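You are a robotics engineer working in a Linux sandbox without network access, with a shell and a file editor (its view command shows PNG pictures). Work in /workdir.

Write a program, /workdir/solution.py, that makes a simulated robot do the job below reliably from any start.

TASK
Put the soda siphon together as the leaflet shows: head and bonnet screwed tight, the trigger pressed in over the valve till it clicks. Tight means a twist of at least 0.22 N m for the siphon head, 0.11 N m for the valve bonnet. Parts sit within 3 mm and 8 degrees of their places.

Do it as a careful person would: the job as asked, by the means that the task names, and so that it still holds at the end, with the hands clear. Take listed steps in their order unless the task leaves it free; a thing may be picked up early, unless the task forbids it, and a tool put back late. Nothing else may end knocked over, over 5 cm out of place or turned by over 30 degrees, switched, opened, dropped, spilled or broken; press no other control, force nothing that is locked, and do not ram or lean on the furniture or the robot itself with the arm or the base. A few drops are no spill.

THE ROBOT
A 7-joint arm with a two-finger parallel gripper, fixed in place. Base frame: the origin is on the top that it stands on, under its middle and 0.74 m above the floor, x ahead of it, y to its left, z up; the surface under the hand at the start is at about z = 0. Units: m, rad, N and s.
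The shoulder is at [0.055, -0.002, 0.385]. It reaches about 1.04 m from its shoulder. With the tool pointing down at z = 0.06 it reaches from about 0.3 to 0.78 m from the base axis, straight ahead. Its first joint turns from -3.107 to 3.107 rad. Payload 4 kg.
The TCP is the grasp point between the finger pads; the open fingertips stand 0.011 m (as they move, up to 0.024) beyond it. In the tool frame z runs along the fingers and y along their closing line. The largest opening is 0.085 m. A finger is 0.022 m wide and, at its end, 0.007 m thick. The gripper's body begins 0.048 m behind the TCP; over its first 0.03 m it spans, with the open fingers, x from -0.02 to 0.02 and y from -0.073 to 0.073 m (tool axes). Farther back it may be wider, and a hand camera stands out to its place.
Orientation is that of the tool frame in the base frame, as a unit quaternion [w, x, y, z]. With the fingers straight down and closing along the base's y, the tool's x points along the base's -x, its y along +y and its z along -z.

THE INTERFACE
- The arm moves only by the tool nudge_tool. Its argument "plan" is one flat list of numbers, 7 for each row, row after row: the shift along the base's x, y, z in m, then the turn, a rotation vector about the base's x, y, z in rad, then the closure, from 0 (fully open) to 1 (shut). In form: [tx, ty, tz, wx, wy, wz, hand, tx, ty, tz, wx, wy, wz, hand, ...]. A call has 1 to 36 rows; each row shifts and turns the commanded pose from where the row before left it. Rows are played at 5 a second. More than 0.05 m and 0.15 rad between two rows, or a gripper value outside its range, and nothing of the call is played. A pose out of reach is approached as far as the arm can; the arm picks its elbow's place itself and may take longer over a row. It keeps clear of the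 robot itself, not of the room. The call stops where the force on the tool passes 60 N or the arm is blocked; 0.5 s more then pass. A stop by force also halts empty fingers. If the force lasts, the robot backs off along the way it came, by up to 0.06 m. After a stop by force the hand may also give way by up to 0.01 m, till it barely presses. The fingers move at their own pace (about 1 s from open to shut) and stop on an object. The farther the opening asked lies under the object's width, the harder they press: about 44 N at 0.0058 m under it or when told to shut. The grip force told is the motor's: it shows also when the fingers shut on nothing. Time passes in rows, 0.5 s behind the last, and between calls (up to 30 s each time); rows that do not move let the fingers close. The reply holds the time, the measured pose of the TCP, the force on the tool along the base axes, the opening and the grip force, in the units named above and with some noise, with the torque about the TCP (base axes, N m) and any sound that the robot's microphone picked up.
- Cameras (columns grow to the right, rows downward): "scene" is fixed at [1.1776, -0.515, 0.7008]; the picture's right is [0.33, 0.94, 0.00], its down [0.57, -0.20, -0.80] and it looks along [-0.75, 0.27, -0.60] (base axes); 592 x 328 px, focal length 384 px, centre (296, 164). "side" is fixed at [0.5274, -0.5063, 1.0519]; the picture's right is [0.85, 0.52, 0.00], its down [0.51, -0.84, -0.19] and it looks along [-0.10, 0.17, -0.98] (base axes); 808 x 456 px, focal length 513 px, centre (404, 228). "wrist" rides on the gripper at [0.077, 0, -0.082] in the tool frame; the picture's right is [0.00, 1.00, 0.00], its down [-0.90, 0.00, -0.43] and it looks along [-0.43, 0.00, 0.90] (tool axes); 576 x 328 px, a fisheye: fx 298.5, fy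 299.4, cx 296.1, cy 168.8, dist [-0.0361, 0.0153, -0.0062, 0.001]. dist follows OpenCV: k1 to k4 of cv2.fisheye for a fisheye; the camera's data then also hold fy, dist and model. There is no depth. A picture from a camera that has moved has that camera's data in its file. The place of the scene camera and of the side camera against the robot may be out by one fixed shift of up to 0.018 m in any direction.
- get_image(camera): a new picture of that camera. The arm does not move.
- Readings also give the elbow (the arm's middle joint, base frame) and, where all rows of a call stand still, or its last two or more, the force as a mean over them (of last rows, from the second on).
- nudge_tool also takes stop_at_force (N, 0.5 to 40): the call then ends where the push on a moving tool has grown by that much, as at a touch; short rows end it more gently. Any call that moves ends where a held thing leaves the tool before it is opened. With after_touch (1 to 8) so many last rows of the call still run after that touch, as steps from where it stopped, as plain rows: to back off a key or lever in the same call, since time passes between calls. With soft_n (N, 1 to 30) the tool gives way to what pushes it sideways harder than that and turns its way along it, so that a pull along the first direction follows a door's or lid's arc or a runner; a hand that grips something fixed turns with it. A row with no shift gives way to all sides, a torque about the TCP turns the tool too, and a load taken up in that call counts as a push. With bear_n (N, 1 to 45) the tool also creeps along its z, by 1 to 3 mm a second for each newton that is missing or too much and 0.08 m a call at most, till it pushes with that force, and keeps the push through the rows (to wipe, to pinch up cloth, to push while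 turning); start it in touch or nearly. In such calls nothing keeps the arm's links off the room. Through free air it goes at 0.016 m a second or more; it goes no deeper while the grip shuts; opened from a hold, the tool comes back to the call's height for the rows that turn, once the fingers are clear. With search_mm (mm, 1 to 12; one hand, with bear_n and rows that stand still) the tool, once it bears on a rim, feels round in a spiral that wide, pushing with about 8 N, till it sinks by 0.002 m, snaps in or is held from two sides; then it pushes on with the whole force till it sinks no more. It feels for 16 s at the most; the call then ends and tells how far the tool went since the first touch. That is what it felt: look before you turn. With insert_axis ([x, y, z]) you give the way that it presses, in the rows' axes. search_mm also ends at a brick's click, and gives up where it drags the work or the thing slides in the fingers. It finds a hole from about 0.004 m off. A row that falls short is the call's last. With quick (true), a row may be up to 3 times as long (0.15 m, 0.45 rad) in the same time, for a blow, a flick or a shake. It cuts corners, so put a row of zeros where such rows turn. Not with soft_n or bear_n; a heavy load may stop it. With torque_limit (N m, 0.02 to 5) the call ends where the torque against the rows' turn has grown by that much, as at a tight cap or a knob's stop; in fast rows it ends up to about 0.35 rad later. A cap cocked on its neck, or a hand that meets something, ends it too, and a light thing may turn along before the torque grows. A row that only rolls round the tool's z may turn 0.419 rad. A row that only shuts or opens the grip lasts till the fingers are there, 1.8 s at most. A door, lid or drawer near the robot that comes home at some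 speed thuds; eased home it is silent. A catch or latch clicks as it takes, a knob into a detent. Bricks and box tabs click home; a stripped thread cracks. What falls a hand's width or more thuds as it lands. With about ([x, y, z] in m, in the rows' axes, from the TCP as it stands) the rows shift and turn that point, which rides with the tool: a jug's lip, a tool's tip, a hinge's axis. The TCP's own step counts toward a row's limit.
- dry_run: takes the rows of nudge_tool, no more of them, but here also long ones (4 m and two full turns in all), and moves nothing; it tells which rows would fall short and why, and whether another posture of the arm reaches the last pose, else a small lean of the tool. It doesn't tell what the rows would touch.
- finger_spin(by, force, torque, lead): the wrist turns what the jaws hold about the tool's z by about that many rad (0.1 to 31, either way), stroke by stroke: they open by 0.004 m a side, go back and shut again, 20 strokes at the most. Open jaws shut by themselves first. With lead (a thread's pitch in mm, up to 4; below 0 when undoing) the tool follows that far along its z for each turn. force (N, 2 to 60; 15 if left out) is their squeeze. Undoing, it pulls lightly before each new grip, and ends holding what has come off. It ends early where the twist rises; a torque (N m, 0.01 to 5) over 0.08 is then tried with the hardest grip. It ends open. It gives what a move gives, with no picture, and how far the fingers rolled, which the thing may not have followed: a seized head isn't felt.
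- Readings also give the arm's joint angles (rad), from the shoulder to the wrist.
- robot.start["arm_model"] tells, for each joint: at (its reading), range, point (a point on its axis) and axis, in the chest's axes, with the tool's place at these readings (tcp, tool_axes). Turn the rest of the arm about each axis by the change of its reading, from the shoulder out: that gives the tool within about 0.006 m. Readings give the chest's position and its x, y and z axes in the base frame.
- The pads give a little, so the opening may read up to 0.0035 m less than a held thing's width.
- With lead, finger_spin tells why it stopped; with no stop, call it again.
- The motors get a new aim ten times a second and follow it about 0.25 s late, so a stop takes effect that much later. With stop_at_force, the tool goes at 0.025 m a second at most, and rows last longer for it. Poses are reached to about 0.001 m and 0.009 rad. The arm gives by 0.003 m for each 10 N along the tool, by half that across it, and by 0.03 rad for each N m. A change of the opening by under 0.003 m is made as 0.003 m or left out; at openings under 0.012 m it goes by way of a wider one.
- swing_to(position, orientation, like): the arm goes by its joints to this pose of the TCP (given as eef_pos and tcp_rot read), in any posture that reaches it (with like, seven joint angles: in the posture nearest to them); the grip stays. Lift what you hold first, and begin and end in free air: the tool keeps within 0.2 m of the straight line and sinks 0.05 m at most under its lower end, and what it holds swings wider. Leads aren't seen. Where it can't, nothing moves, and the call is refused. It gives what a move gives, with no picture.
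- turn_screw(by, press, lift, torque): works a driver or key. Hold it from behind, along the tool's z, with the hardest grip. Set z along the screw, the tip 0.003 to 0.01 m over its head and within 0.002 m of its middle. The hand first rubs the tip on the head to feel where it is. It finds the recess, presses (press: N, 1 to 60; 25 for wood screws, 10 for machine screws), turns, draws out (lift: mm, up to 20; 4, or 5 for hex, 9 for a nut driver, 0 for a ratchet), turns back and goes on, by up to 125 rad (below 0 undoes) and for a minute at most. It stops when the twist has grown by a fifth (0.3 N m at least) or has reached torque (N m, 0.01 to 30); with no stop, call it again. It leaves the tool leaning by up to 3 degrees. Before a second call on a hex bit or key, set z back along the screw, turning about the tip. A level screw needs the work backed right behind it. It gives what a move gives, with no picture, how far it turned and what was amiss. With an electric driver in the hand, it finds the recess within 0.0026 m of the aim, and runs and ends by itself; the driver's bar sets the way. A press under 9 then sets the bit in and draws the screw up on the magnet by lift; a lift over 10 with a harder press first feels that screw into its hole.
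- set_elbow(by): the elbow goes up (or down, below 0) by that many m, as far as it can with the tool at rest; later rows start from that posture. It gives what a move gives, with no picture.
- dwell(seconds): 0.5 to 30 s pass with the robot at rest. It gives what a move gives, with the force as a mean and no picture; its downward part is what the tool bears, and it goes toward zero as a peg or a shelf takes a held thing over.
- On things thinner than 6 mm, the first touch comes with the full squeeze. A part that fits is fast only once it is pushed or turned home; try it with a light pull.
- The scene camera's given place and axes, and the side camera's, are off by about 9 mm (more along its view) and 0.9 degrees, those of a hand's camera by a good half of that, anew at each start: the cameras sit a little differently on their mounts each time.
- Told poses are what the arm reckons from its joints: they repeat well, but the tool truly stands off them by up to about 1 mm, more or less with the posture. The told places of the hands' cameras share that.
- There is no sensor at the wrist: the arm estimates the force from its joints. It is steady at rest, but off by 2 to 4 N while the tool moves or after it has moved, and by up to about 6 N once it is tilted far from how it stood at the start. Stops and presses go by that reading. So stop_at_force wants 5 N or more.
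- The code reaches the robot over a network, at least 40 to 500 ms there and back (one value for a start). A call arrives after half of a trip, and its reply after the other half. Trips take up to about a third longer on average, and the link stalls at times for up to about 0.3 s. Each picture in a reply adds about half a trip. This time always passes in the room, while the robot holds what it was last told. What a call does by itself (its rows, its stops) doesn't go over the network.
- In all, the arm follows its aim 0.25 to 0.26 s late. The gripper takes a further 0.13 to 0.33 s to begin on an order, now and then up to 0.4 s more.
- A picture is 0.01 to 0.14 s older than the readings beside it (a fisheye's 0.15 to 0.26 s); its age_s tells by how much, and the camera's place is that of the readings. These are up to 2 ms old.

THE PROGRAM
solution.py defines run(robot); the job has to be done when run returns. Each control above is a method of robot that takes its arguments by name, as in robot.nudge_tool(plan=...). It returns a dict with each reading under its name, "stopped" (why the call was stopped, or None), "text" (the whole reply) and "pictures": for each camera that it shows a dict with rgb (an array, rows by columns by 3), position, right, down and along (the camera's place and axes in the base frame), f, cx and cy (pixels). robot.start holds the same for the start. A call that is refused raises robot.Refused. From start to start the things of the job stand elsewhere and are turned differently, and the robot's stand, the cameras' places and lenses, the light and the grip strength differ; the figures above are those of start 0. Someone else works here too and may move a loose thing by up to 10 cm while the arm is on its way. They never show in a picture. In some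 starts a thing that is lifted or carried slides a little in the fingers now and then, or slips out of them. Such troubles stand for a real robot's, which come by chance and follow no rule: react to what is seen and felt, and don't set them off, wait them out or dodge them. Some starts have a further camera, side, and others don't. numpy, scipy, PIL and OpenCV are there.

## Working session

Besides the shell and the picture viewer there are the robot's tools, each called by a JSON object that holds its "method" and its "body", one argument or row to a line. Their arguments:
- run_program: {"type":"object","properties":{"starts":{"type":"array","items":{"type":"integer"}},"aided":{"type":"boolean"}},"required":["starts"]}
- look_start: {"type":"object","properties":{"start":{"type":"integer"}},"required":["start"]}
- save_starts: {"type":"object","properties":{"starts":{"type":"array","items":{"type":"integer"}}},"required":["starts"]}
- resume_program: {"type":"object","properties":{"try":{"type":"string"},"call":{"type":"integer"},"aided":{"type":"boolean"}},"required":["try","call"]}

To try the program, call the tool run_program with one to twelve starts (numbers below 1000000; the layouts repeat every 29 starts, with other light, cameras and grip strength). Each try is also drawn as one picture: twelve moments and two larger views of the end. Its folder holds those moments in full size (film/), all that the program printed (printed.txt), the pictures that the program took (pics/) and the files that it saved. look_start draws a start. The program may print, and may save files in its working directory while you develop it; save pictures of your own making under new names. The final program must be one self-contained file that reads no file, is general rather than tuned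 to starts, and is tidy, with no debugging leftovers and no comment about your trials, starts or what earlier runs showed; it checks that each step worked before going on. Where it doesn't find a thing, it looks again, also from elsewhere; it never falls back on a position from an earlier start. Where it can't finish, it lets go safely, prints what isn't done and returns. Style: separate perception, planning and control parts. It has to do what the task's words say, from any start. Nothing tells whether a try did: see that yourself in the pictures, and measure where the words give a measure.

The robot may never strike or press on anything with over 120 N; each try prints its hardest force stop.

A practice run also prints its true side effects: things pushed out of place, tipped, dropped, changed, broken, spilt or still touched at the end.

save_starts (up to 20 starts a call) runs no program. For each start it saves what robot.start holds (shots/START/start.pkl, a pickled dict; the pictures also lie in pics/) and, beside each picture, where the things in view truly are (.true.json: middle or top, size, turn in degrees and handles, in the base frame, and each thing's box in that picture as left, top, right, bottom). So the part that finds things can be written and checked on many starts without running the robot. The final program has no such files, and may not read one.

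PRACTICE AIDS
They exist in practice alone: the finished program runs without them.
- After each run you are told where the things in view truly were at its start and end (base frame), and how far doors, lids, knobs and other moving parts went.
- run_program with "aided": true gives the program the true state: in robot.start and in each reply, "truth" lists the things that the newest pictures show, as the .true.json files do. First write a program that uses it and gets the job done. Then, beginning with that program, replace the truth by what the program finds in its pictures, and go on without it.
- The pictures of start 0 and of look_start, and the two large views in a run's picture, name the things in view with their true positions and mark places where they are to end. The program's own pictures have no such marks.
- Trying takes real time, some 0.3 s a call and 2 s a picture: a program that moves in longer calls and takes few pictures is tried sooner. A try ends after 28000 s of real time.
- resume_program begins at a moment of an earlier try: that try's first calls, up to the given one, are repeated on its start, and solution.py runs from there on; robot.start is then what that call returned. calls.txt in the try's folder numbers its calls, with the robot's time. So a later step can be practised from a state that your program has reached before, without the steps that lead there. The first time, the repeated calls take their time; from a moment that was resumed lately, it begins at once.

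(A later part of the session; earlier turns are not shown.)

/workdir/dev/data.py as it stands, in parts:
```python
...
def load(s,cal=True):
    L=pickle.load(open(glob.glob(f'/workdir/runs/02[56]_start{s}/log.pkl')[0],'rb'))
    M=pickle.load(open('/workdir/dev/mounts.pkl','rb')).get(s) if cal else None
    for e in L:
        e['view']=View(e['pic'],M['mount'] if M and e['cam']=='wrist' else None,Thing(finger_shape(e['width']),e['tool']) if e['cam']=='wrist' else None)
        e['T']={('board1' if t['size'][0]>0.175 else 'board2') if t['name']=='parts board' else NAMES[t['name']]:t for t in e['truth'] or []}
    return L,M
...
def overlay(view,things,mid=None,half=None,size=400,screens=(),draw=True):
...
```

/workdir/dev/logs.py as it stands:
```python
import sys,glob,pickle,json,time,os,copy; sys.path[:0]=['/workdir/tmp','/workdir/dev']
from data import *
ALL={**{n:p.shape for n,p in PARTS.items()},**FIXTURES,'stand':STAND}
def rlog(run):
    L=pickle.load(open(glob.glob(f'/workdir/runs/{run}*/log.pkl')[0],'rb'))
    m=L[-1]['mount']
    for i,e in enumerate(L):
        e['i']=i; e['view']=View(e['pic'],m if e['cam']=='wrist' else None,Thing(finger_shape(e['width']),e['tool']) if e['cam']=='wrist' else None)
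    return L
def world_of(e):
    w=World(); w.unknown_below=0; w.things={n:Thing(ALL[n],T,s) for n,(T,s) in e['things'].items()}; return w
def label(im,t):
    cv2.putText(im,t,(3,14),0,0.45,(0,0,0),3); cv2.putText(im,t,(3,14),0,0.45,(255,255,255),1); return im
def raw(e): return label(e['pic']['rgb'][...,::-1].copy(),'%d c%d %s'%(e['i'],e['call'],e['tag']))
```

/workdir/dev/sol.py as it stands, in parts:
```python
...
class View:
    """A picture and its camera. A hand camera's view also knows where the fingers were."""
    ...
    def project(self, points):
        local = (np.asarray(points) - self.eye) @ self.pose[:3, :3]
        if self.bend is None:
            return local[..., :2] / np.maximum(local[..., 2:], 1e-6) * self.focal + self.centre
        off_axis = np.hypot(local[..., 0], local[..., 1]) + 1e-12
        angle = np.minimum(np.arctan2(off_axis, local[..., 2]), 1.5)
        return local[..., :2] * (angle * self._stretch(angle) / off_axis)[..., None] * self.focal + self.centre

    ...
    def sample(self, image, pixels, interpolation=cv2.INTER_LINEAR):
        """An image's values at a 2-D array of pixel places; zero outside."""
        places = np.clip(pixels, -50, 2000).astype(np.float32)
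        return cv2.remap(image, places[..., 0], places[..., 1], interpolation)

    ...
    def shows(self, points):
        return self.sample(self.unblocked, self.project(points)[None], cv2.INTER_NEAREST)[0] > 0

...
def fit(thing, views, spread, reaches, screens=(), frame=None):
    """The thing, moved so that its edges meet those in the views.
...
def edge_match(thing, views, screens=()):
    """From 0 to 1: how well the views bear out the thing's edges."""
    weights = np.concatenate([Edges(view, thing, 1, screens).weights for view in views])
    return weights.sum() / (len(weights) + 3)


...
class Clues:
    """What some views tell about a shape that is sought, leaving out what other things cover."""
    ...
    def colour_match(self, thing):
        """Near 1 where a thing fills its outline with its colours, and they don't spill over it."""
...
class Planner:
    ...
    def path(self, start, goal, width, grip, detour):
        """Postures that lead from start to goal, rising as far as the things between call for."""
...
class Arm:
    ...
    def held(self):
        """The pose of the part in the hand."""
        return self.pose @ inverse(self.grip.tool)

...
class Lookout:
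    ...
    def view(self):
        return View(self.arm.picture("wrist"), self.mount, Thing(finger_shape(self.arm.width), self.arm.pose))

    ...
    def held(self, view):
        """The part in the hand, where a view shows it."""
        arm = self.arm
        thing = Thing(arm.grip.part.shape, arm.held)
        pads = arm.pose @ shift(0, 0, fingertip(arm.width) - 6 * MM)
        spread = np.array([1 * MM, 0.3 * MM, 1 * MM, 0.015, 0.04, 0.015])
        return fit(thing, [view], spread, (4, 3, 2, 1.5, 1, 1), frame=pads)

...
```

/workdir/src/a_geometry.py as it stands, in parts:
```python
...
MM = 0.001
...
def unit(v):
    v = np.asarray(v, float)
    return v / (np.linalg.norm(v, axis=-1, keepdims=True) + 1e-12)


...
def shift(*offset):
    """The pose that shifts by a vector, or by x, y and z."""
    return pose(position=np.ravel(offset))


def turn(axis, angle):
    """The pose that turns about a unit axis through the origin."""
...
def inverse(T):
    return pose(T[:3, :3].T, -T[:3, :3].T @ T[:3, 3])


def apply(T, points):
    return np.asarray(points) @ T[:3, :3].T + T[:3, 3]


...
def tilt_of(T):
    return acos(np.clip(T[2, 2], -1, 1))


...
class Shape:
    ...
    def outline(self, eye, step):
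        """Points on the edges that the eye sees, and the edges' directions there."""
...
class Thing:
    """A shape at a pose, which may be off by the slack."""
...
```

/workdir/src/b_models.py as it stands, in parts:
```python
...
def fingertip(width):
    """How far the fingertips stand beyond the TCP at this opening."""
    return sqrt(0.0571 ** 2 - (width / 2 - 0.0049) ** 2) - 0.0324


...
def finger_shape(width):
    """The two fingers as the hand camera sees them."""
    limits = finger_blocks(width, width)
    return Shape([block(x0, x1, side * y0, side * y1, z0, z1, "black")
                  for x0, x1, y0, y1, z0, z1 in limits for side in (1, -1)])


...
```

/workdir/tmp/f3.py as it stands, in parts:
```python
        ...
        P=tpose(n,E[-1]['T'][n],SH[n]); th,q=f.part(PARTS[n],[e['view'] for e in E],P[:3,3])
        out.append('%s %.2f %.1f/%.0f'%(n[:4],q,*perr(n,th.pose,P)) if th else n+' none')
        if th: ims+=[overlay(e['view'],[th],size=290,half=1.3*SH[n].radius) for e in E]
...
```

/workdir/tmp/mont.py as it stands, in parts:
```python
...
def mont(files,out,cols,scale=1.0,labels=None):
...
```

View /workdir/tmp/m1.png

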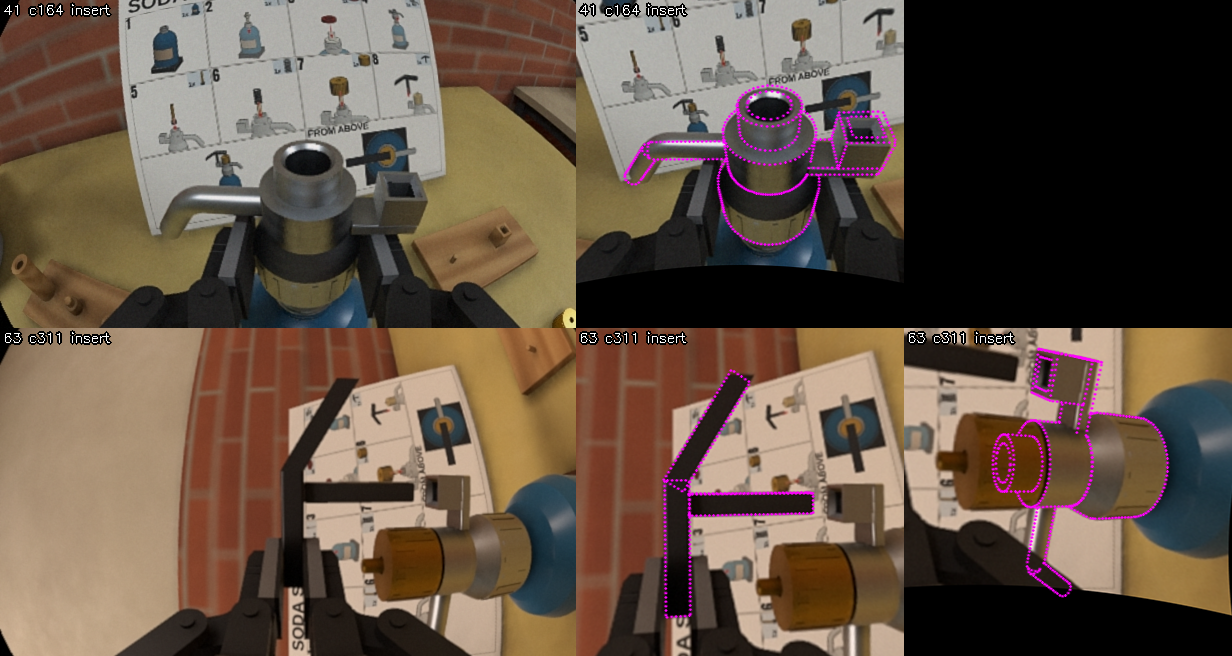

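```bash
cd /workdir && export OMP_NUM_THREADS=1 && cat > tmp/h0.py <<'E'
import sys; sys.path[:0]=['dev','tmp']
from logs import *
S=[]
for run in sorted(sum((glob.glob(f'runs/{a}*') for a in sys.argv[1:]),[])):
    L=pickle.load(open(run+'/log.pkl','rb')); last=None
    for e in L:
        if e['grip'] and e['tag'].split(':')[0] in('insert','lay_down','bring') and e['grip'][0] in e['T']:
            if last is None or e['call']-last>2: S.append(dict(e,run=run[5:]))
            last=e['call']
pickle.dump(S,open('tmp/held.pkl','wb')); print(len(S))
for e in S:
    n=e['grip'][0]; P=e['tool']@inverse(e['grip'][1]); t=e['T'][n]; d=(t['centre']-apply(P,ALL[n].middle))*1000
    if np.linalg.norm(d)>1.8 or abs(np.degrees(tilt_of(P))-t['tilt'])>1.5: print(e['run'],e['call'],n,'world',d.round(1),'tool',(d@e['tool'][:3,:3]).round(1),'tilt %.0f/%d'%(np.degrees(tilt_of(P)),t['tilt']),'hand %.0f'%(180-np.degrees(tilt_of(e['tool']))))
E
python tmp/h0.py 027 028 029
```

```text
66
027_start8 152 head world [ 0.7  2.  -1.2] tool [-0.5 -0.1  2.4] tilt 0/1 hand 72
027_start8 434 trigger world [-3.2 -0.5  0.8] tool [-0.9  0.2 -3.2] tilt 90/90 hand 60
027_start8 586 trigger world [-1.9 -2.8  1.1] tool [ 3.1 -0.2  1.8] tilt 32/32 hand 81
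027_start8 616 trigger world [ 1.3 -0.1 -3. ] tool [-2.1  0.8  2.4] tilt 0/0 hand 60
027_start8 683 trigger world [ 0.5 -0.6 -0.1] tool [-0.1  0.8  0. ] tilt 0/2 hand 90
028_start0 101 head world [ 1.9  1.9 -0.8] tool [-0.8  0.   2.6] tilt 0/5 hand 90
028_start1 108 head world [0.5 1.8 0.2] tool [ 0.2 -0.1  1.8] tilt 0/0 hand 90
029_start2 47 tube world [ 0.4 -0.3 -2.7] tool [2.1 0.4 1.7] tilt 0/0 hand 45
029_start2 162 head world [ 2.   1.3 -6.1] tool [-5.1 -0.2  4.1] tilt 0/5 hand 72
029_start2 273 head world [ 3.6  1.9 -0.6] tool [-0.7 -0.2  4. ] tilt 0/6 hand 72
029_start3 227 spring world [-0.   0.2  1.8] tool [-0.2  0.1 -1.8] tilt 0/0 hand 0
029_start4 309 trigger world [-2.   0.1  0.1] tool [-1.7 -0.1 -1. ] tilt 0/0 hand 90
029_start5 119 head world [-0.6  2.9 -0.4] tool [-1.1 -0.1  2.8] tilt 0/3 hand 60
029_start6 301 trigger world [ 1.5 -2.  -1.3] tool [-0.4 -1.3  2.5] tilt 0/0 hand 66
```

```bash
cd /workdir && export OMP_NUM_THREADS=1 && cat > tmp/h1.py <<'E'
import sys; sys.path[:0]=['dev','tmp']
from logs import *
S=pickle.load(open('tmp/held.pkl','rb')); rng=np.random.default_rng(int(sys.argv[1])); amp=float(sys.argv[2]); lam=float(sys.argv[3])
def search(shape,T,view,pads):
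    cl=Clues(shape,[view]); spread=np.array([2*MM,0.3*MM,2*MM,0.015,0.06,0.015])
    slides=np.array([(x*MM,z*MM,radians(a)) for x in np.arange(-8,8.1,1.33) for z in np.arange(-4,8.1,2) for a in np.arange(-12,12.1,4)])
    def moved(s): return pads@shift(s[0],0,s[1])@turn(Y,s[2])@inverse(pads)@T
    def pen(P):
        d=inverse(pads)@P@inverse(T)@pads
        return lam*np.linalg.norm([d[0,3]/(4*MM),d[2,3]/(4*MM),d[0,2]/.1])
    P=np.array([moved(s) for s in slides]); 
    # coarse: edge distance score with a fixed set of outline points
    pts,along=shape.outline(apply(inverse(T),view.eye),max(1*MM,shape.radius/20))
    k=view.shows(apply(T,pts)); pts,along=pts[k],along[k]
    A=pts@np.swapaxes(P[:,:3,:3],1,2)+P[:,None,:3,3]; px=view.project(A)
    ac=unit(view.project(A+0.1*MM*along@np.swapaxes(P[:,:3,:3],1,2))-px)[...,::-1]*[1,-1]
    c=np.linalg.norm(view.sample(view.smooth,px+1.5*ac)-view.sample(view.smooth,px-1.5*ac),axis=2)
    ok=view.sample(view.unblocked,px,cv2.INTER_NEAREST)
    sc=(ok*c**2/(c**2+.08**2)).sum(1)/(0.8*ok.sum(1)+.2*len(pts)+3)-[pen(p) for p in P]
    picks=[]
    for i in np.argsort(-sc):
        if all(np.abs((slides[i]-slides[j])/[2*MM,3*MM,.08]).max()>1 for j in picks): picks.append(i)
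        if len(picks)==8: break
    F=[fit(Thing(shape,G),[view],spread,(3,2,1.5,1,1),frame=pads) for G in [T]+list(P[picks])]
    return max(F,key=lambda t:edge_match(t,[view])+CW*cl.colour_match(t)-pen(t.pose))
CW=float(sys.argv[4]); R={}; ims=[]
for e in S:
    n=e['grip'][0]; sh=ALL[n]; P=e['tool']@inverse(e['grip'][1]); t=e['T'][n]
    v=View(e['pic'],e['mount'],Thing(finger_shape(e['width']),e['tool'])); pads=e['tool']@shift(0,0,fingertip(e['width'])-6*MM)
    old=fit(Thing(sh,P),[v],np.array([1*MM,.3*MM,1*MM,.015,.04,.015]),(4,3,2,1.5,1,1),frame=pads)
    G=pads@shift(amp*rng.uniform(-5,5)*MM,0,amp*rng.uniform(-5,2)*MM)@turn(Y,amp*radians(rng.uniform(-7,7)))@inverse(pads)@P
    t0=time.time(); new=search(sh,G,v,pads)
    er=lambda th:'%.1f/%.0f'%(np.linalg.norm(th.middle-t['centre'])*1e3,abs(np.degrees(tilt_of(th.pose))-t['tilt']))
    R.setdefault(n,[]).append((er(old)+'>' if not amp else '')+er(new))
    if n in sys.argv[5:]: ims.append(label(overlay(v,[new],size=290),'%s %d e%.2f>%.2f'%(e['run'][-6:],e['call'],edge_match(old,[v]),edge_match(new,[v]))))
for n in R: print(n,' '.join(R[n]))
print(time.time()-t0)
if ims: mont(ims[:12],'tmp/m1.png',6)
E
python tmp/h1.py 0 0 0.03 0.3 head & python tmp/h1.py 0 1 0.03 0.3 > tmp/b.txt; wait; cat tmp/b.txt
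```

```text
tube 0.8/0>0.9/0 1.0/0>0.7/0 0.8/0>1.2/0 1.4/0>1.7/0 1.8/0>2.1/1 1.5/0>1.9/0 0.3/1>0.6/1 0.2/1>0.4/1 1.1/1>1.5/1
seal 0.4/1>0.6/0 1.0/1>1.3/1 1.0/0>0.9/0 0.6/0>0.6/0 2.0/0>2.9/0 1.1/1>1.0/1 0.3/1>0.7/0 0.3/0>1.5/0 0.6/0>0.9/0
head 1.9/0>2.3/0 1.8/2>2.0/1 1.8/1>1.8/1 1.0/0>1.1/0 4.1/2>1.3/1 1.2/0>1.2/0 3.0/4>0.3/0 1.1/0>1.1/0 1.1/1>1.1/1 2.6/1>1.8/1 1.3/0>1.6/0
stem 0.6/1>0.4/1 0.9/1>1.1/1 0.8/2>0.7/2 0.5/0>2.0/3 0.7/2>0.6/3 1.1/0>4.5/2 0.9/0>0.4/1 0.3/1>0.6/1 0.4/0>0.7/1 1.1/0>0.9/1
spring 0.6/0>0.8/1 2.0/1>1.1/7 2.3/3>3.5/3 1.7/3>2.2/3 1.2/1>0.8/2 1.2/1>4.2/0 0.9/3>1.3/4
bonnet 0.6/0>0.6/0 0.3/0>0.3/0 1.1/0>1.0/0 0.9/0>0.9/0 1.2/0>0.8/0 0.5/0>0.5/0 0.5/0>0.3/1
trigger 1.6/0>1.7/0 1.9/1>2.1/1 1.7/0>1.3/0 1.2/0>1.2/0 2.0/0>1.9/0 2.4/1>1.4/1 0.9/2>0.9/0 1.6/0>1.7/0 2.3/2>3.2/2 1.2/1>1.4/1 2.9/0>3.0/0 1.9/0>1.9/0 2.2/1>1.8/2
0.1320962905883789
tube 0.6/0 6.0/1 7.8/1 5.2/0 2.1/1 1.7/3 0.5/1 3.4/0 1.0/0
seal 2.0/0 1.5/1 1.3/1 1.1/0 4.0/1 1.1/1 0.7/0 1.5/0 1.7/1
head 2.1/0 1.0/3 1.0/2 1.0/0 0.4/1 1.4/0 1.0/0 1.2/1 1.1/1 1.6/1 1.8/0
stem 5.0/9 3.2/0 0.1/3 2.7/0 0.6/3 2.7/2 3.1/9 0.4/1 1.7/2 2.3/1
spring 4.9/6 2.0/6 5.9/1 1.5/10 7.8/8 3.0/13 5.6/1
bonnet 0.5/0 0.3/0 1.0/0 0.9/0 0.8/0 0.5/0 1.1/1
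trigger 1.6/1 2.3/1 1.6/0 1.2/1 1.4/0 1.5/1 1.2/0 1.3/2 3.6/3 1.5/1 2.9/0 2.1/1 1.9/2
0.13405418395996094
```

View /workdir/tmp/m1.png

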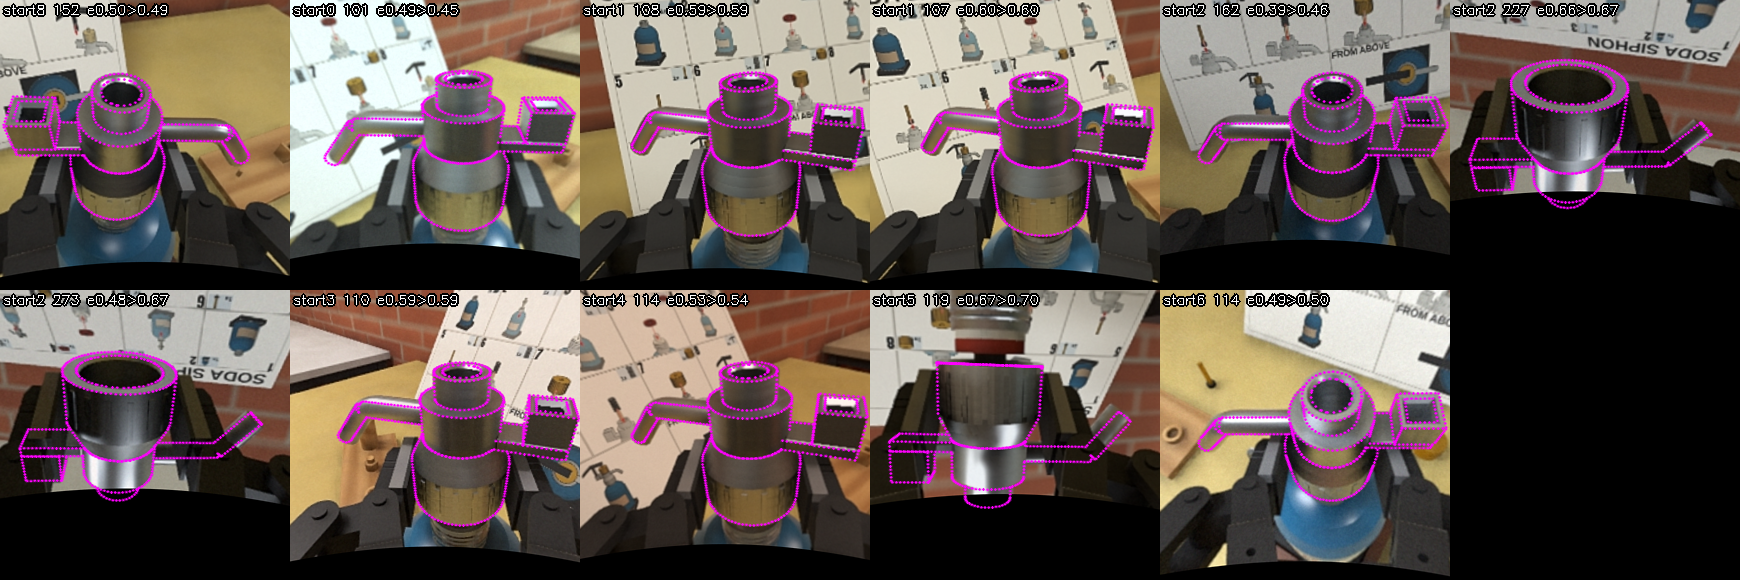

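```bash
cd /workdir && wc -l src/* && cat src/a_geometry.py src/b_models.py
```

```text
   303 src/a_geometry.py
   130 src/b_models.py
   224 src/c1_vision.py
   274 src/c2_finding.py
   249 src/d1_planning.py
   215 src/d2_handling.py
   186 src/e1_arm.py
   230 src/e2_lookout.py
   361 src/e3_job.py
  2172 total
"""Puts the soda siphon together: tube, seal, head, stem, spring, bonnet, trigger.

The file has five parts: geometry, the models of the things, perception, planning and control.
Poses are 4 x 4 matrices in the base frame; lengths are in m, but models are drawn in mm.
"""
import itertools
from contextlib import contextmanager, suppress
from dataclasses import dataclass, field, replace
from functools import cache, cached_property, lru_cache
from math import acos, atan2, cos, hypot, pi, radians, sin, sqrt, tan

import cv2
import numpy as np
from scipy.spatial.transform import Rotation

MM = 0.001
X, Y, Z = np.eye(3)


# ----------------------------------------------------------------------------------------------
# Geometry
# ----------------------------------------------------------------------------------------------

def unit(v):
    v = np.asarray(v, float)
    return v / (np.linalg.norm(v, axis=-1, keepdims=True) + 1e-12)


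def wrap(angle, period=2 * pi):
    return (angle + period / 2) % period - period / 2


def pose(rotation=None, position=(0, 0, 0)):
    T = np.eye(4)
    if rotation is not None:
        T[:3, :3] = rotation
    T[:3, 3] = position
    return T


def shift(*offset):
    """The pose that shifts by a vector, or by x, y and z."""
    return pose(position=np.ravel(offset))


def turn(axis, angle):
    """The pose that turns about a unit axis through the origin."""
    (x, y, z), c, s = axis, cos(angle), sin(angle)
    k = 1 - c
    return np.array([[c + x * x * k, x * y * k - z * s, x * z * k + y * s, 0],
                     [x * y * k + z * s, c + y * y * k, y * z * k - x * s, 0],
                     [x * z * k - y * s, y * z * k + x * s, c + z * z * k, 0],
                     [0, 0, 0, 1]])


def turned(T, rotvec, about=None):
    """A pose turned by a rotation vector about a point, by default its own origin."""
    about = T[:3, 3] if about is None else np.asarray(about)
    return shift(about) @ turn(unit(rotvec), np.linalg.norm(rotvec)) @ shift(-about) @ T


def inverse(T):
    return pose(T[:3, :3].T, -T[:3, :3].T @ T[:3, 3])


def apply(T, points):
    return np.asarray(points) @ T[:3, :3].T + T[:3, 3]


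def rotvec_between(A, B):
    """The rotation vector that takes pose A's axes to pose B's."""
    return cv2.Rodrigues(B[:3, :3] @ A[:3, :3].T)[0].ravel()


def rotvec_onto(a, b):
    """The least rotation that takes direction a to direction b."""
    normal = np.cross(a, b)
    angle = atan2(np.linalg.norm(normal), np.dot(a, b))
    return angle * (unit(normal) if np.linalg.norm(normal) > 1e-9 else axes_along(a)[:, 0])


def axes_along(z, x_hint=None):
    """A rotation with this z axis, its x axis as near to the hint as may be."""
    z = unit(z)
    if x_hint is None:
        x_hint = X if abs(z[0]) < 0.9 else -Z
    y = unit(np.cross(z, x_hint))
    return np.column_stack([np.cross(y, z), y, z])


def heading(angle):
    return np.array([cos(angle), sin(angle), 0.0])


def yaw_of(T):
    return atan2(T[1, 0], T[0, 0])


def tilt_of(T):
    return acos(np.clip(T[2, 2], -1, 1))


def pointing_down(yaw):
    """The tool's axes with the fingers straight down and the camera toward this heading."""
    return turn(Z, yaw) @ turn(X, pi)


def distance(a, b):
    return float(np.linalg.norm(np.subtract(a, b)))


def separation(A, B):
    """How far apart two poses are; a turn counts by how far it moves a point 6 cm off."""
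    return distance(A[:3, 3], B[:3, 3]) + 0.06 * np.linalg.norm(rotvec_between(A, B))


def circle(count):
    return np.arange(count) * 2 * pi / count


def segment_distance(points, a, b):
    t = np.clip((points - a) @ (b - a) / ((b - a) @ (b - a) + 1e-12), 0, 1)
    return np.linalg.norm(points - a - t[:, None] * (b - a), axis=1)


class Solid:
    """A convex solid through two or more like polygons, drawn in mm."""

    def __init__(self, rings, colour):
        self.rings, self.colour = np.asarray(rings, float) * MM, colour
        self.vertices = v = self.rings.reshape(-1, 3)
        n, sides = self.rings.shape[1], len(v) - self.rings.shape[1]
        every = np.arange(len(v))
        following = every - every % n + (every + 1) % n
        i, j = every[:sides], following[:sides]
        caps = [np.cross(ring[n // 3] - ring[0], ring[2 * n // 3] - ring[0]) for ring in self.rings[[0, -1]]]
        normals = unit(np.vstack([np.cross(v[j + n] - v[i], v[i + n] - v[j]), *caps]))
        on_face = np.vstack([v[:sides], v[0], v[-1]])
        self.normals = normals * np.sign(np.sum(normals * (on_face - v.mean(0)), axis=1))[:, None]
        self.offsets = np.sum(self.normals * on_face, axis=1)
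        # Each edge is its two vertices and its two faces.
        below, above = np.where(every < n, sides, every - n), np.where(every < sides, every, sides + 1)
        self.edges = np.vstack([np.c_[j, j + n, i, j], np.c_[every, following, below, above]])
        self.sharp = np.sum(self.normals[self.edges[:, 2]] * self.normals[self.edges[:, 3]], axis=1) < 0.7

    @cached_property
    def corners(self):
        """The vertices, and points along the edges, which a fisheye draws bent."""
        starts, ends = self.vertices[self.edges[:, 0]], self.vertices[self.edges[:, 1]]
        long = np.linalg.norm(ends - starts, axis=1) > 25 * MM
        return np.vstack([self.vertices, *np.linspace(starts[long], ends[long], 9)[1:-1]])

    def span(self, origins, directions):
        """Where along each ray it enters and leaves the solid; a miss enters after it leaves."""
        rate = directions @ self.normals.T
        t = (self.offsets - 0.1 * MM - origins @ self.normals.T) / np.where(np.abs(rate) < 1e-12, 1e-12, rate)
        return np.where(rate < 0, t, -np.inf).max(axis=1), np.where(rate >= 0, t, np.inf).min(axis=1)

    def depth(self, points):
        """How far inside the solid each point lies; negative outside."""
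        return (self.offsets - points @ self.normals.T).min(axis=1)

    def surface(self, spacing):
        """Points on the surface, about this far apart."""
        def between(p, q):
            return np.linspace(p, q, int(np.linalg.norm(q - p, axis=-1).max() / spacing) + 2)

        rims = np.concatenate([between(self.rings[:, i - 1], self.rings[:, i]) for i in range(self.rings.shape[1])])
        middles = [np.broadcast_to(ring.mean(0), rims[:, 0].shape) for ring in self.rings[[0, -1]]]
        bands = [middles[0], *rims.swapaxes(0, 1), middles[1]]
        points = np.concatenate([between(p, q).reshape(-1, 3) for p, q in zip(bands, bands[1:])])
        return points[np.unique(np.round(points / (0.8 * spacing)), axis=0, return_index=True)[1]]


def unit_polygon(sides):
    """A polygon that is on average as wide as the unit circle."""
    return np.array([heading(a) for a in circle(sides)]) * (1 + 1.65 / sides ** 2)


def lathe(profile, colour, x=0):
    """A turned solid about an upright axis, from pairs of height and radius."""
    return Solid([radius * unit_polygon(24) + [x, 0, z] for z, radius in profile], colour)


def drum(z0, z1, radius, colour, x=0):
    return lathe([(z0, radius), (z1, radius)], colour, x)


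def rod(start, end, radius, colour):
    rim = radius * unit_polygon(12) @ axes_along(np.subtract(end, start)).T
    return Solid([start + rim, end + rim], colour)


def block(x0, x1, y0, y1, z0, z1, colour):
    return Solid([[(x0, y0, z), (x1, y0, z), (x1, y1, z), (x0, y1, z)] for z in (z0, z1)], colour)


def slab(profile, half_width, colour):
    """A convex profile in x and z, drawn out along y."""
    return Solid([[(x, y, z) for x, z in profile] for y in (-half_width, half_width)], colour)


def round_mouth(z, radius, facing=1, x=0):
    return (radius * unit_polygon(24) + [x, 0, z]) * MM, facing * Z


def square_mouth(z, half, x=0):
    return np.array([(x + u * half, v * half, z) for u, v in ((-1, -1), (1, -1), (1, 1), (-1, 1))]) * MM, Z


class Shape:
    """A thing's model: convex solids, and the outlines of the holes in their faces."""

    def __init__(self, solids, mouths=(), spacing=3 * MM):
        self.solids, self.mouths, self.spacing = list(solids), mouths, spacing
        self.vertices = np.vstack([solid.vertices for solid in solids])
        self.middle = (self.vertices.min(0) + self.vertices.max(0)) / 2
        self.half = np.ptp(self.vertices, axis=0) / 2
        self.radius = np.linalg.norm(self.vertices - self.middle, axis=1).max()

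    @cached_property
    def points(self):
        points = np.vstack([solid.surface(self.spacing) for solid in self.solids])
        return points[np.max([solid.depth(points) for solid in self.solids], axis=0) < 0.5 * MM]

    @cached_property
    def samples(self):
        """For each colour, a few evenly spread points a little under the surface."""
        chosen = [self.points[0]]
        gaps = np.full(len(self.points), np.inf)
        for _ in range(60):
            gaps = np.minimum(gaps, np.linalg.norm(self.points - chosen[-1], axis=1))
            chosen.append(self.points[gaps.argmax()])
        samples = {}
        for point in chosen:
            solid = max(self.solids, key=lambda solid: solid.depth(point[None])[0])
            inward = solid.vertices.mean(axis=0) - point
            samples.setdefault(solid.colour, []).append(point + 0.12 * inward + 1 * MM * unit(inward))
        return {colour: np.array(points) for colour, points in samples.items()}

    def resting(self, up):
        """Its pose on a level top, with this direction of its own pointing up and its bulk over the origin."""
        T = turned(np.eye(4), rotvec_onto(unit(up), Z))
        return shift(*-apply(T, self.points.mean(axis=0))[:2], -self.lowest(T)) @ T

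    def hides(self, points, eye):
        """Which points the shape hides from the eye."""
        directions = unit(eye - points)
        hidden = np.zeros(len(points), bool)
        for solid in self.solids:
            near, far = solid.span(points, directions)
            hidden |= (near < far) & (far > 0)
        return hidden

    def seen_edges(self, eye):
        """The ends of the edges that are turned to the eye: sharp ones, mouths and the silhouette."""
        starts, ends = [], []
        for solid in self.solids:
            facing = solid.normals @ eye > solid.offsets
            one, other = facing[solid.edges[:, 2]], facing[solid.edges[:, 3]]
            seen = solid.edges[(one != other) | (solid.sharp & one)]
            starts.append(solid.vertices[seen[:, 0]])
            ends.append(solid.vertices[seen[:, 1]])
        for rim, normal in self.mouths:
            if (eye - rim[0]) @ normal > 0:
                starts.append(rim)
                ends.append(np.roll(rim, 1, axis=0))
        return np.vstack(starts), np.vstack(ends)

    def outline(self, eye, step):
        """Points on the edges that the eye sees, and the edges' directions there."""
        starts, ends = self.seen_edges(eye)
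        spans = ends - starts
        lengths = np.linalg.norm(spans, axis=1)
        marks = np.arange(step / 2, lengths.sum(), step)
        edge = np.searchsorted(np.cumsum(lengths), marks)
        part = 1 - (np.cumsum(lengths)[edge] - marks) / lengths[edge]
        points = starts[edge] + part[:, None] * spans[edge]
        seen = ~self.hides(points, eye)
        return points[seen], unit(spans[edge])[seen]

    def lowest(self, T):
        return apply(T, self.vertices)[:, 2].min()


@dataclass
class Thing:
    """A shape at a pose, which may be off by the slack."""
    shape: Shape
    pose: np.ndarray
    slack: float = 1 * MM

    @property
    def middle(self):
        return apply(self.pose, self.shape.middle)

    def hides(self, points, eye):
        """Which points the thing hides from the eye."""
        sights = unit(points - eye)
        if not np.any(np.linalg.norm(np.cross(sights, self.middle - eye), axis=1) < self.shape.radius):
            return np.zeros(len(points), bool)
        back = inverse(self.pose)
        return self.shape.hides(apply(back, points), apply(back, eye))


# ----------------------------------------------------------------------------------------------
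# Models of the hand, the parts and the fixtures
# ----------------------------------------------------------------------------------------------

FULL_OPENING = 85 * MM
PAD_WIDTH, PAD_LENGTH = 22 * MM, 37.5 * MM


def fingertip(width):
    """How far the fingertips stand beyond the TCP at this opening."""
    return sqrt(0.0571 ** 2 - (width / 2 - 0.0049) ** 2) - 0.0324


def finger_blocks(narrow, wide):
    """Limits (mm, tool frame) of what the finger on the +y side sweeps between two openings."""
    inner, outer = narrow / 2 / MM, wide / 2 / MM
    far, near = fingertip(narrow) / MM, fingertip(wide) / MM
    return [(-11, 11, inner, outer + 7, near - 38, far),
            (-8, 8, inner + 7, outer + 12.5, near - 38, far - 7),
            (-14, 14, inner, outer + 20, near - 50, far - 34),
            (-20, 20, min(inner, 8), outer + 31, -78, far - 46)]


def finger_shape(width):
    """The two fingers as the hand camera sees them."""
    limits = finger_blocks(width, width)
    return Shape([block(x0, x1, side * y0, side * y1, z0, z1, "black")
                  for x0, x1, y0, y1, z0, z1 in limits for side in (1, -1)])


HAND_BODY = [(-30, 30, -43, 43, -105, -48), (-40, 40, -40, 40, -155, -90), (-56, 0, -17, 17, -124, -82),
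             (35, 102, -30, 30, -125, -72), (0, 83, -48, 48, -168, -120), (-46, 46, -46, 46, -310, -150)]


@lru_cache(maxsize=64)
def hand_boxes(narrow, wide):
    """Middles and half sizes of boxes, in the tool frame, that hold the whole hand."""
    finger = finger_blocks(narrow, wide)
    mirrored = [(x0, x1, -y1, -y0, z0, z1) for x0, x1, y0, y1, z0, z1 in finger]
    limits = np.reshape(finger + mirrored + HAND_BODY, (-1, 3, 2)) * MM
    return limits.mean(axis=2), np.diff(limits, axis=2)[..., 0] / 2


TUBE = Shape([drum(0, 101, 5, "white"), lathe([(101, 5), (106, 7.4), (115, 7.4)], "white"),
              drum(115, 118, 13.5, "white"), drum(118, 131.5, 6.35, "white")])
SEAL = Shape([drum(0, 4.6, 13.5, "red")], [round_mouth(4.6, 6.7), round_mouth(0, 6.7, -1)])
HEAD = Shape([lathe([(0, 21), (20.2, 21), (30.9, 15.7)], "steel"), drum(30.9, 47.6, 15.7, "steel"),
              drum(47.6, 58, 10, "steel"), rod([10, 0, 37.3], [44.8, 0, 37.3], 3.4, "steel"),
              rod([44.8, 0, 37.3], [58.8, 0, 20.1], 3.4, "steel"), block(-39.2, -12, -7, 7, 31, 35, "steel"),
              block(-39.2, -24.4, -7.4, 7.4, 35, 48, "steel")],
             [round_mouth(0, 16.1, -1), round_mouth(58, 6.9), square_mouth(48, 5, -31.8)])
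STEM = Shape([drum(0, 6.6, 6.2, "black"), drum(6.6, 45.5, 3.2, "brass")], spacing=2 * MM)
SPRING = Shape([drum(0, 23.4, 5.8, "steel")], spacing=2 * MM)
BONNET = Shape([drum(0, 21.8, 16.1, "brass")], [round_mouth(21.8, 3.7), round_mouth(0, 10, -1)])
TRIGGER = Shape([block(-3.8, 3.8, -3.6, 3.6, 0, 46.1, "black"), block(-8.8, 38.4, -6.5, 6.5, 46.1, 54.4, "black"),
                 slab([(-8.9, 54.7), (-4.8, 48.1), (-43.1, 24.7), (-47.2, 31.3)], 6.5, "black")], spacing=2 * MM)

BOTTLE = Shape([lathe([(8, 42.3), (100.3, 42.3), (119.3, 36.7), (129.8, 27), (136.4, 15.5)], "blue"),
                drum(136.4, 155, 15, "steel")], [round_mouth(155, 8)], spacing=5 * MM)
HOLDER = Shape([block(-58.5, 58.5, -58.5, 58.5, 0, 14, "brown")], [square_mouth(14, 46.2)], spacing=4 * MM)
TUBE_BOARD = Shape([block(-89.7, 89.7, -44.6, 44.6, 0, 12, "wood"), drum(12, 72, 13.8, "wood", x=-60),
                    drum(12, 24, 9.2, "wood"), drum(24, 31, 5.4, "wood"), drum(12, 19.5, 12, "wood", x=60)],
                   [round_mouth(72, 8, x=-60), round_mouth(19.5, 7, x=60)], spacing=4 * MM)
PIN_BOARD = Shape([block(-84.6, 84.6, -44.6, 44.6, 0, 12, "wood"), drum(12, 23, 2.8, "wood", x=-55),
                   block(15.6, 34.4, -9.4, 9.4, 12, 34, "wood")], [square_mouth(34, 5, 25)], spacing=4 * MM)
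LEAFLET = Shape([Solid([[(x, -94, 0), (x, 49.5, 268), (x, 92, 0)] for x in (-210.7, 210.7)], "paper")],
                spacing=12 * MM)
STAND = Shape([block(-140, 90, -90, 260, 0, 100, "black"), drum(100, 420, 60, "white", x=60)], spacing=15 * MM)
HAND_CAMERA = pose(axes_along([-0.43, 0, 0.903], Y), [0.078, 0, -0.0817])


@dataclass(eq=False)
class Hold:
    """A stretch of a part that the fingers may pinch. It runs along the z axis of its frame; sizes in m."""
    width: float            # across the grip
    low: float              # the fingers keep above this
    high: float
    squeeze: float          # the opening asked to hold it
    opening: float          # the opening at which the fingers come
    sides: int = 24         # from how many sides the hand may come
    frame: np.ndarray = field(default_factory=lambda: np.eye(4))
    cost: float = 0

    @property
    def loose(self):
        """The opening at which the fingers let go and leave."""
        return 1.15 * self.width + 3 * MM


@dataclass(eq=False)
class Part:
    """A loose part. The heights are those of its origin on the siphon's axis, in m."""
    name: str
    shape: Shape
    entry: float            # where it would first touch if it came down askew
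    highest: float          # from where it can be pressed or screwed home
    release: float          # where the fingers let it go
    seat: float             # where it ends
    rests: list             # its own directions that may point up when it lies on a top
    holds: list
    is_round: bool = True
    reversible: bool = False


def mm(*lengths):
    return [length * MM for length in lengths]


HEAD_BODY = Hold(*mm(31.4, 34, 47.6, 0, 42), sides=2, cost=0.3)
PARTS = {part.name: part for part in [
    Part("tube", TUBE, *mm(155, 43, 40, 40), [(0, 1, 0.076)], [Hold(*mm(12.7, 119.5, 131.5, 6, 36))]),
    Part("seal", SEAL, *mm(172, 175, 164, 158), [Z, Y], [Hold(*mm(27, -1, 4.6, 24, 45))], reversible=True),
    Part("head", HEAD, *mm(158, 152.5, 149, 143),
         [(-0.24, 0.957, -0.165), (-0.24, -0.957, -0.165), (0.13, 0.975, -0.185), (0.13, -0.975, -0.185), Z, -Z,
          (0.865, 0, 0.5)], [Hold(*mm(42, 1, 20, 33, 56)), HEAD_BODY], is_round=False),
    Part("stem", STEM, *mm(201, 180, 177, 177), [Z, (0, 1, -0.075)], [Hold(*mm(6.6, 27.5, 45.5, 0, 24))]),
    Part("spring", SPRING, *mm(223, 187, 191, 184), [Z, Y], [Hold(*mm(12.5, 12, 23.4, 10, 30))], reversible=True),
    Part("bonnet", BONNET, *mm(223, 199, 195, 192), [Z, -Z, Y], [Hold(*mm(32, 4, 21.8, 24, 50))]),
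    Part("trigger", TRIGGER, *mm(191, 189, 186, 179), [Y, -Y, -Z, (0.5, 0, -0.865), (0.535, 0, 0.845)],
         [Hold(*mm(8, 13.2, 44, 0, 16), sides=2, frame=turn(Z, pi / 2)),
          Hold(*mm(8.3, 12, 38, 0, 20), sides=2, frame=shift(0, 0, 50.2 * MM) @ turn(Y, pi / 2) @ turn(Z, pi / 2),
               cost=1.0)], is_round=False)]}
TRIGGER_SOCKET = -31.8 * MM * X

FIXTURES = {"bottle": BOTTLE, "holder": HOLDER, "leaflet": LEAFLET, "tube board": TUBE_BOARD, "pin board": PIN_BOARD}
BOARDS = ("pin board", "tube board")
BOARD_TOP = 12 * MM
BOARD_SEATS = {"tube": shift(-60 * MM, 0, BOARD_TOP), "seal": shift(0, 0, 24 * MM)}
```

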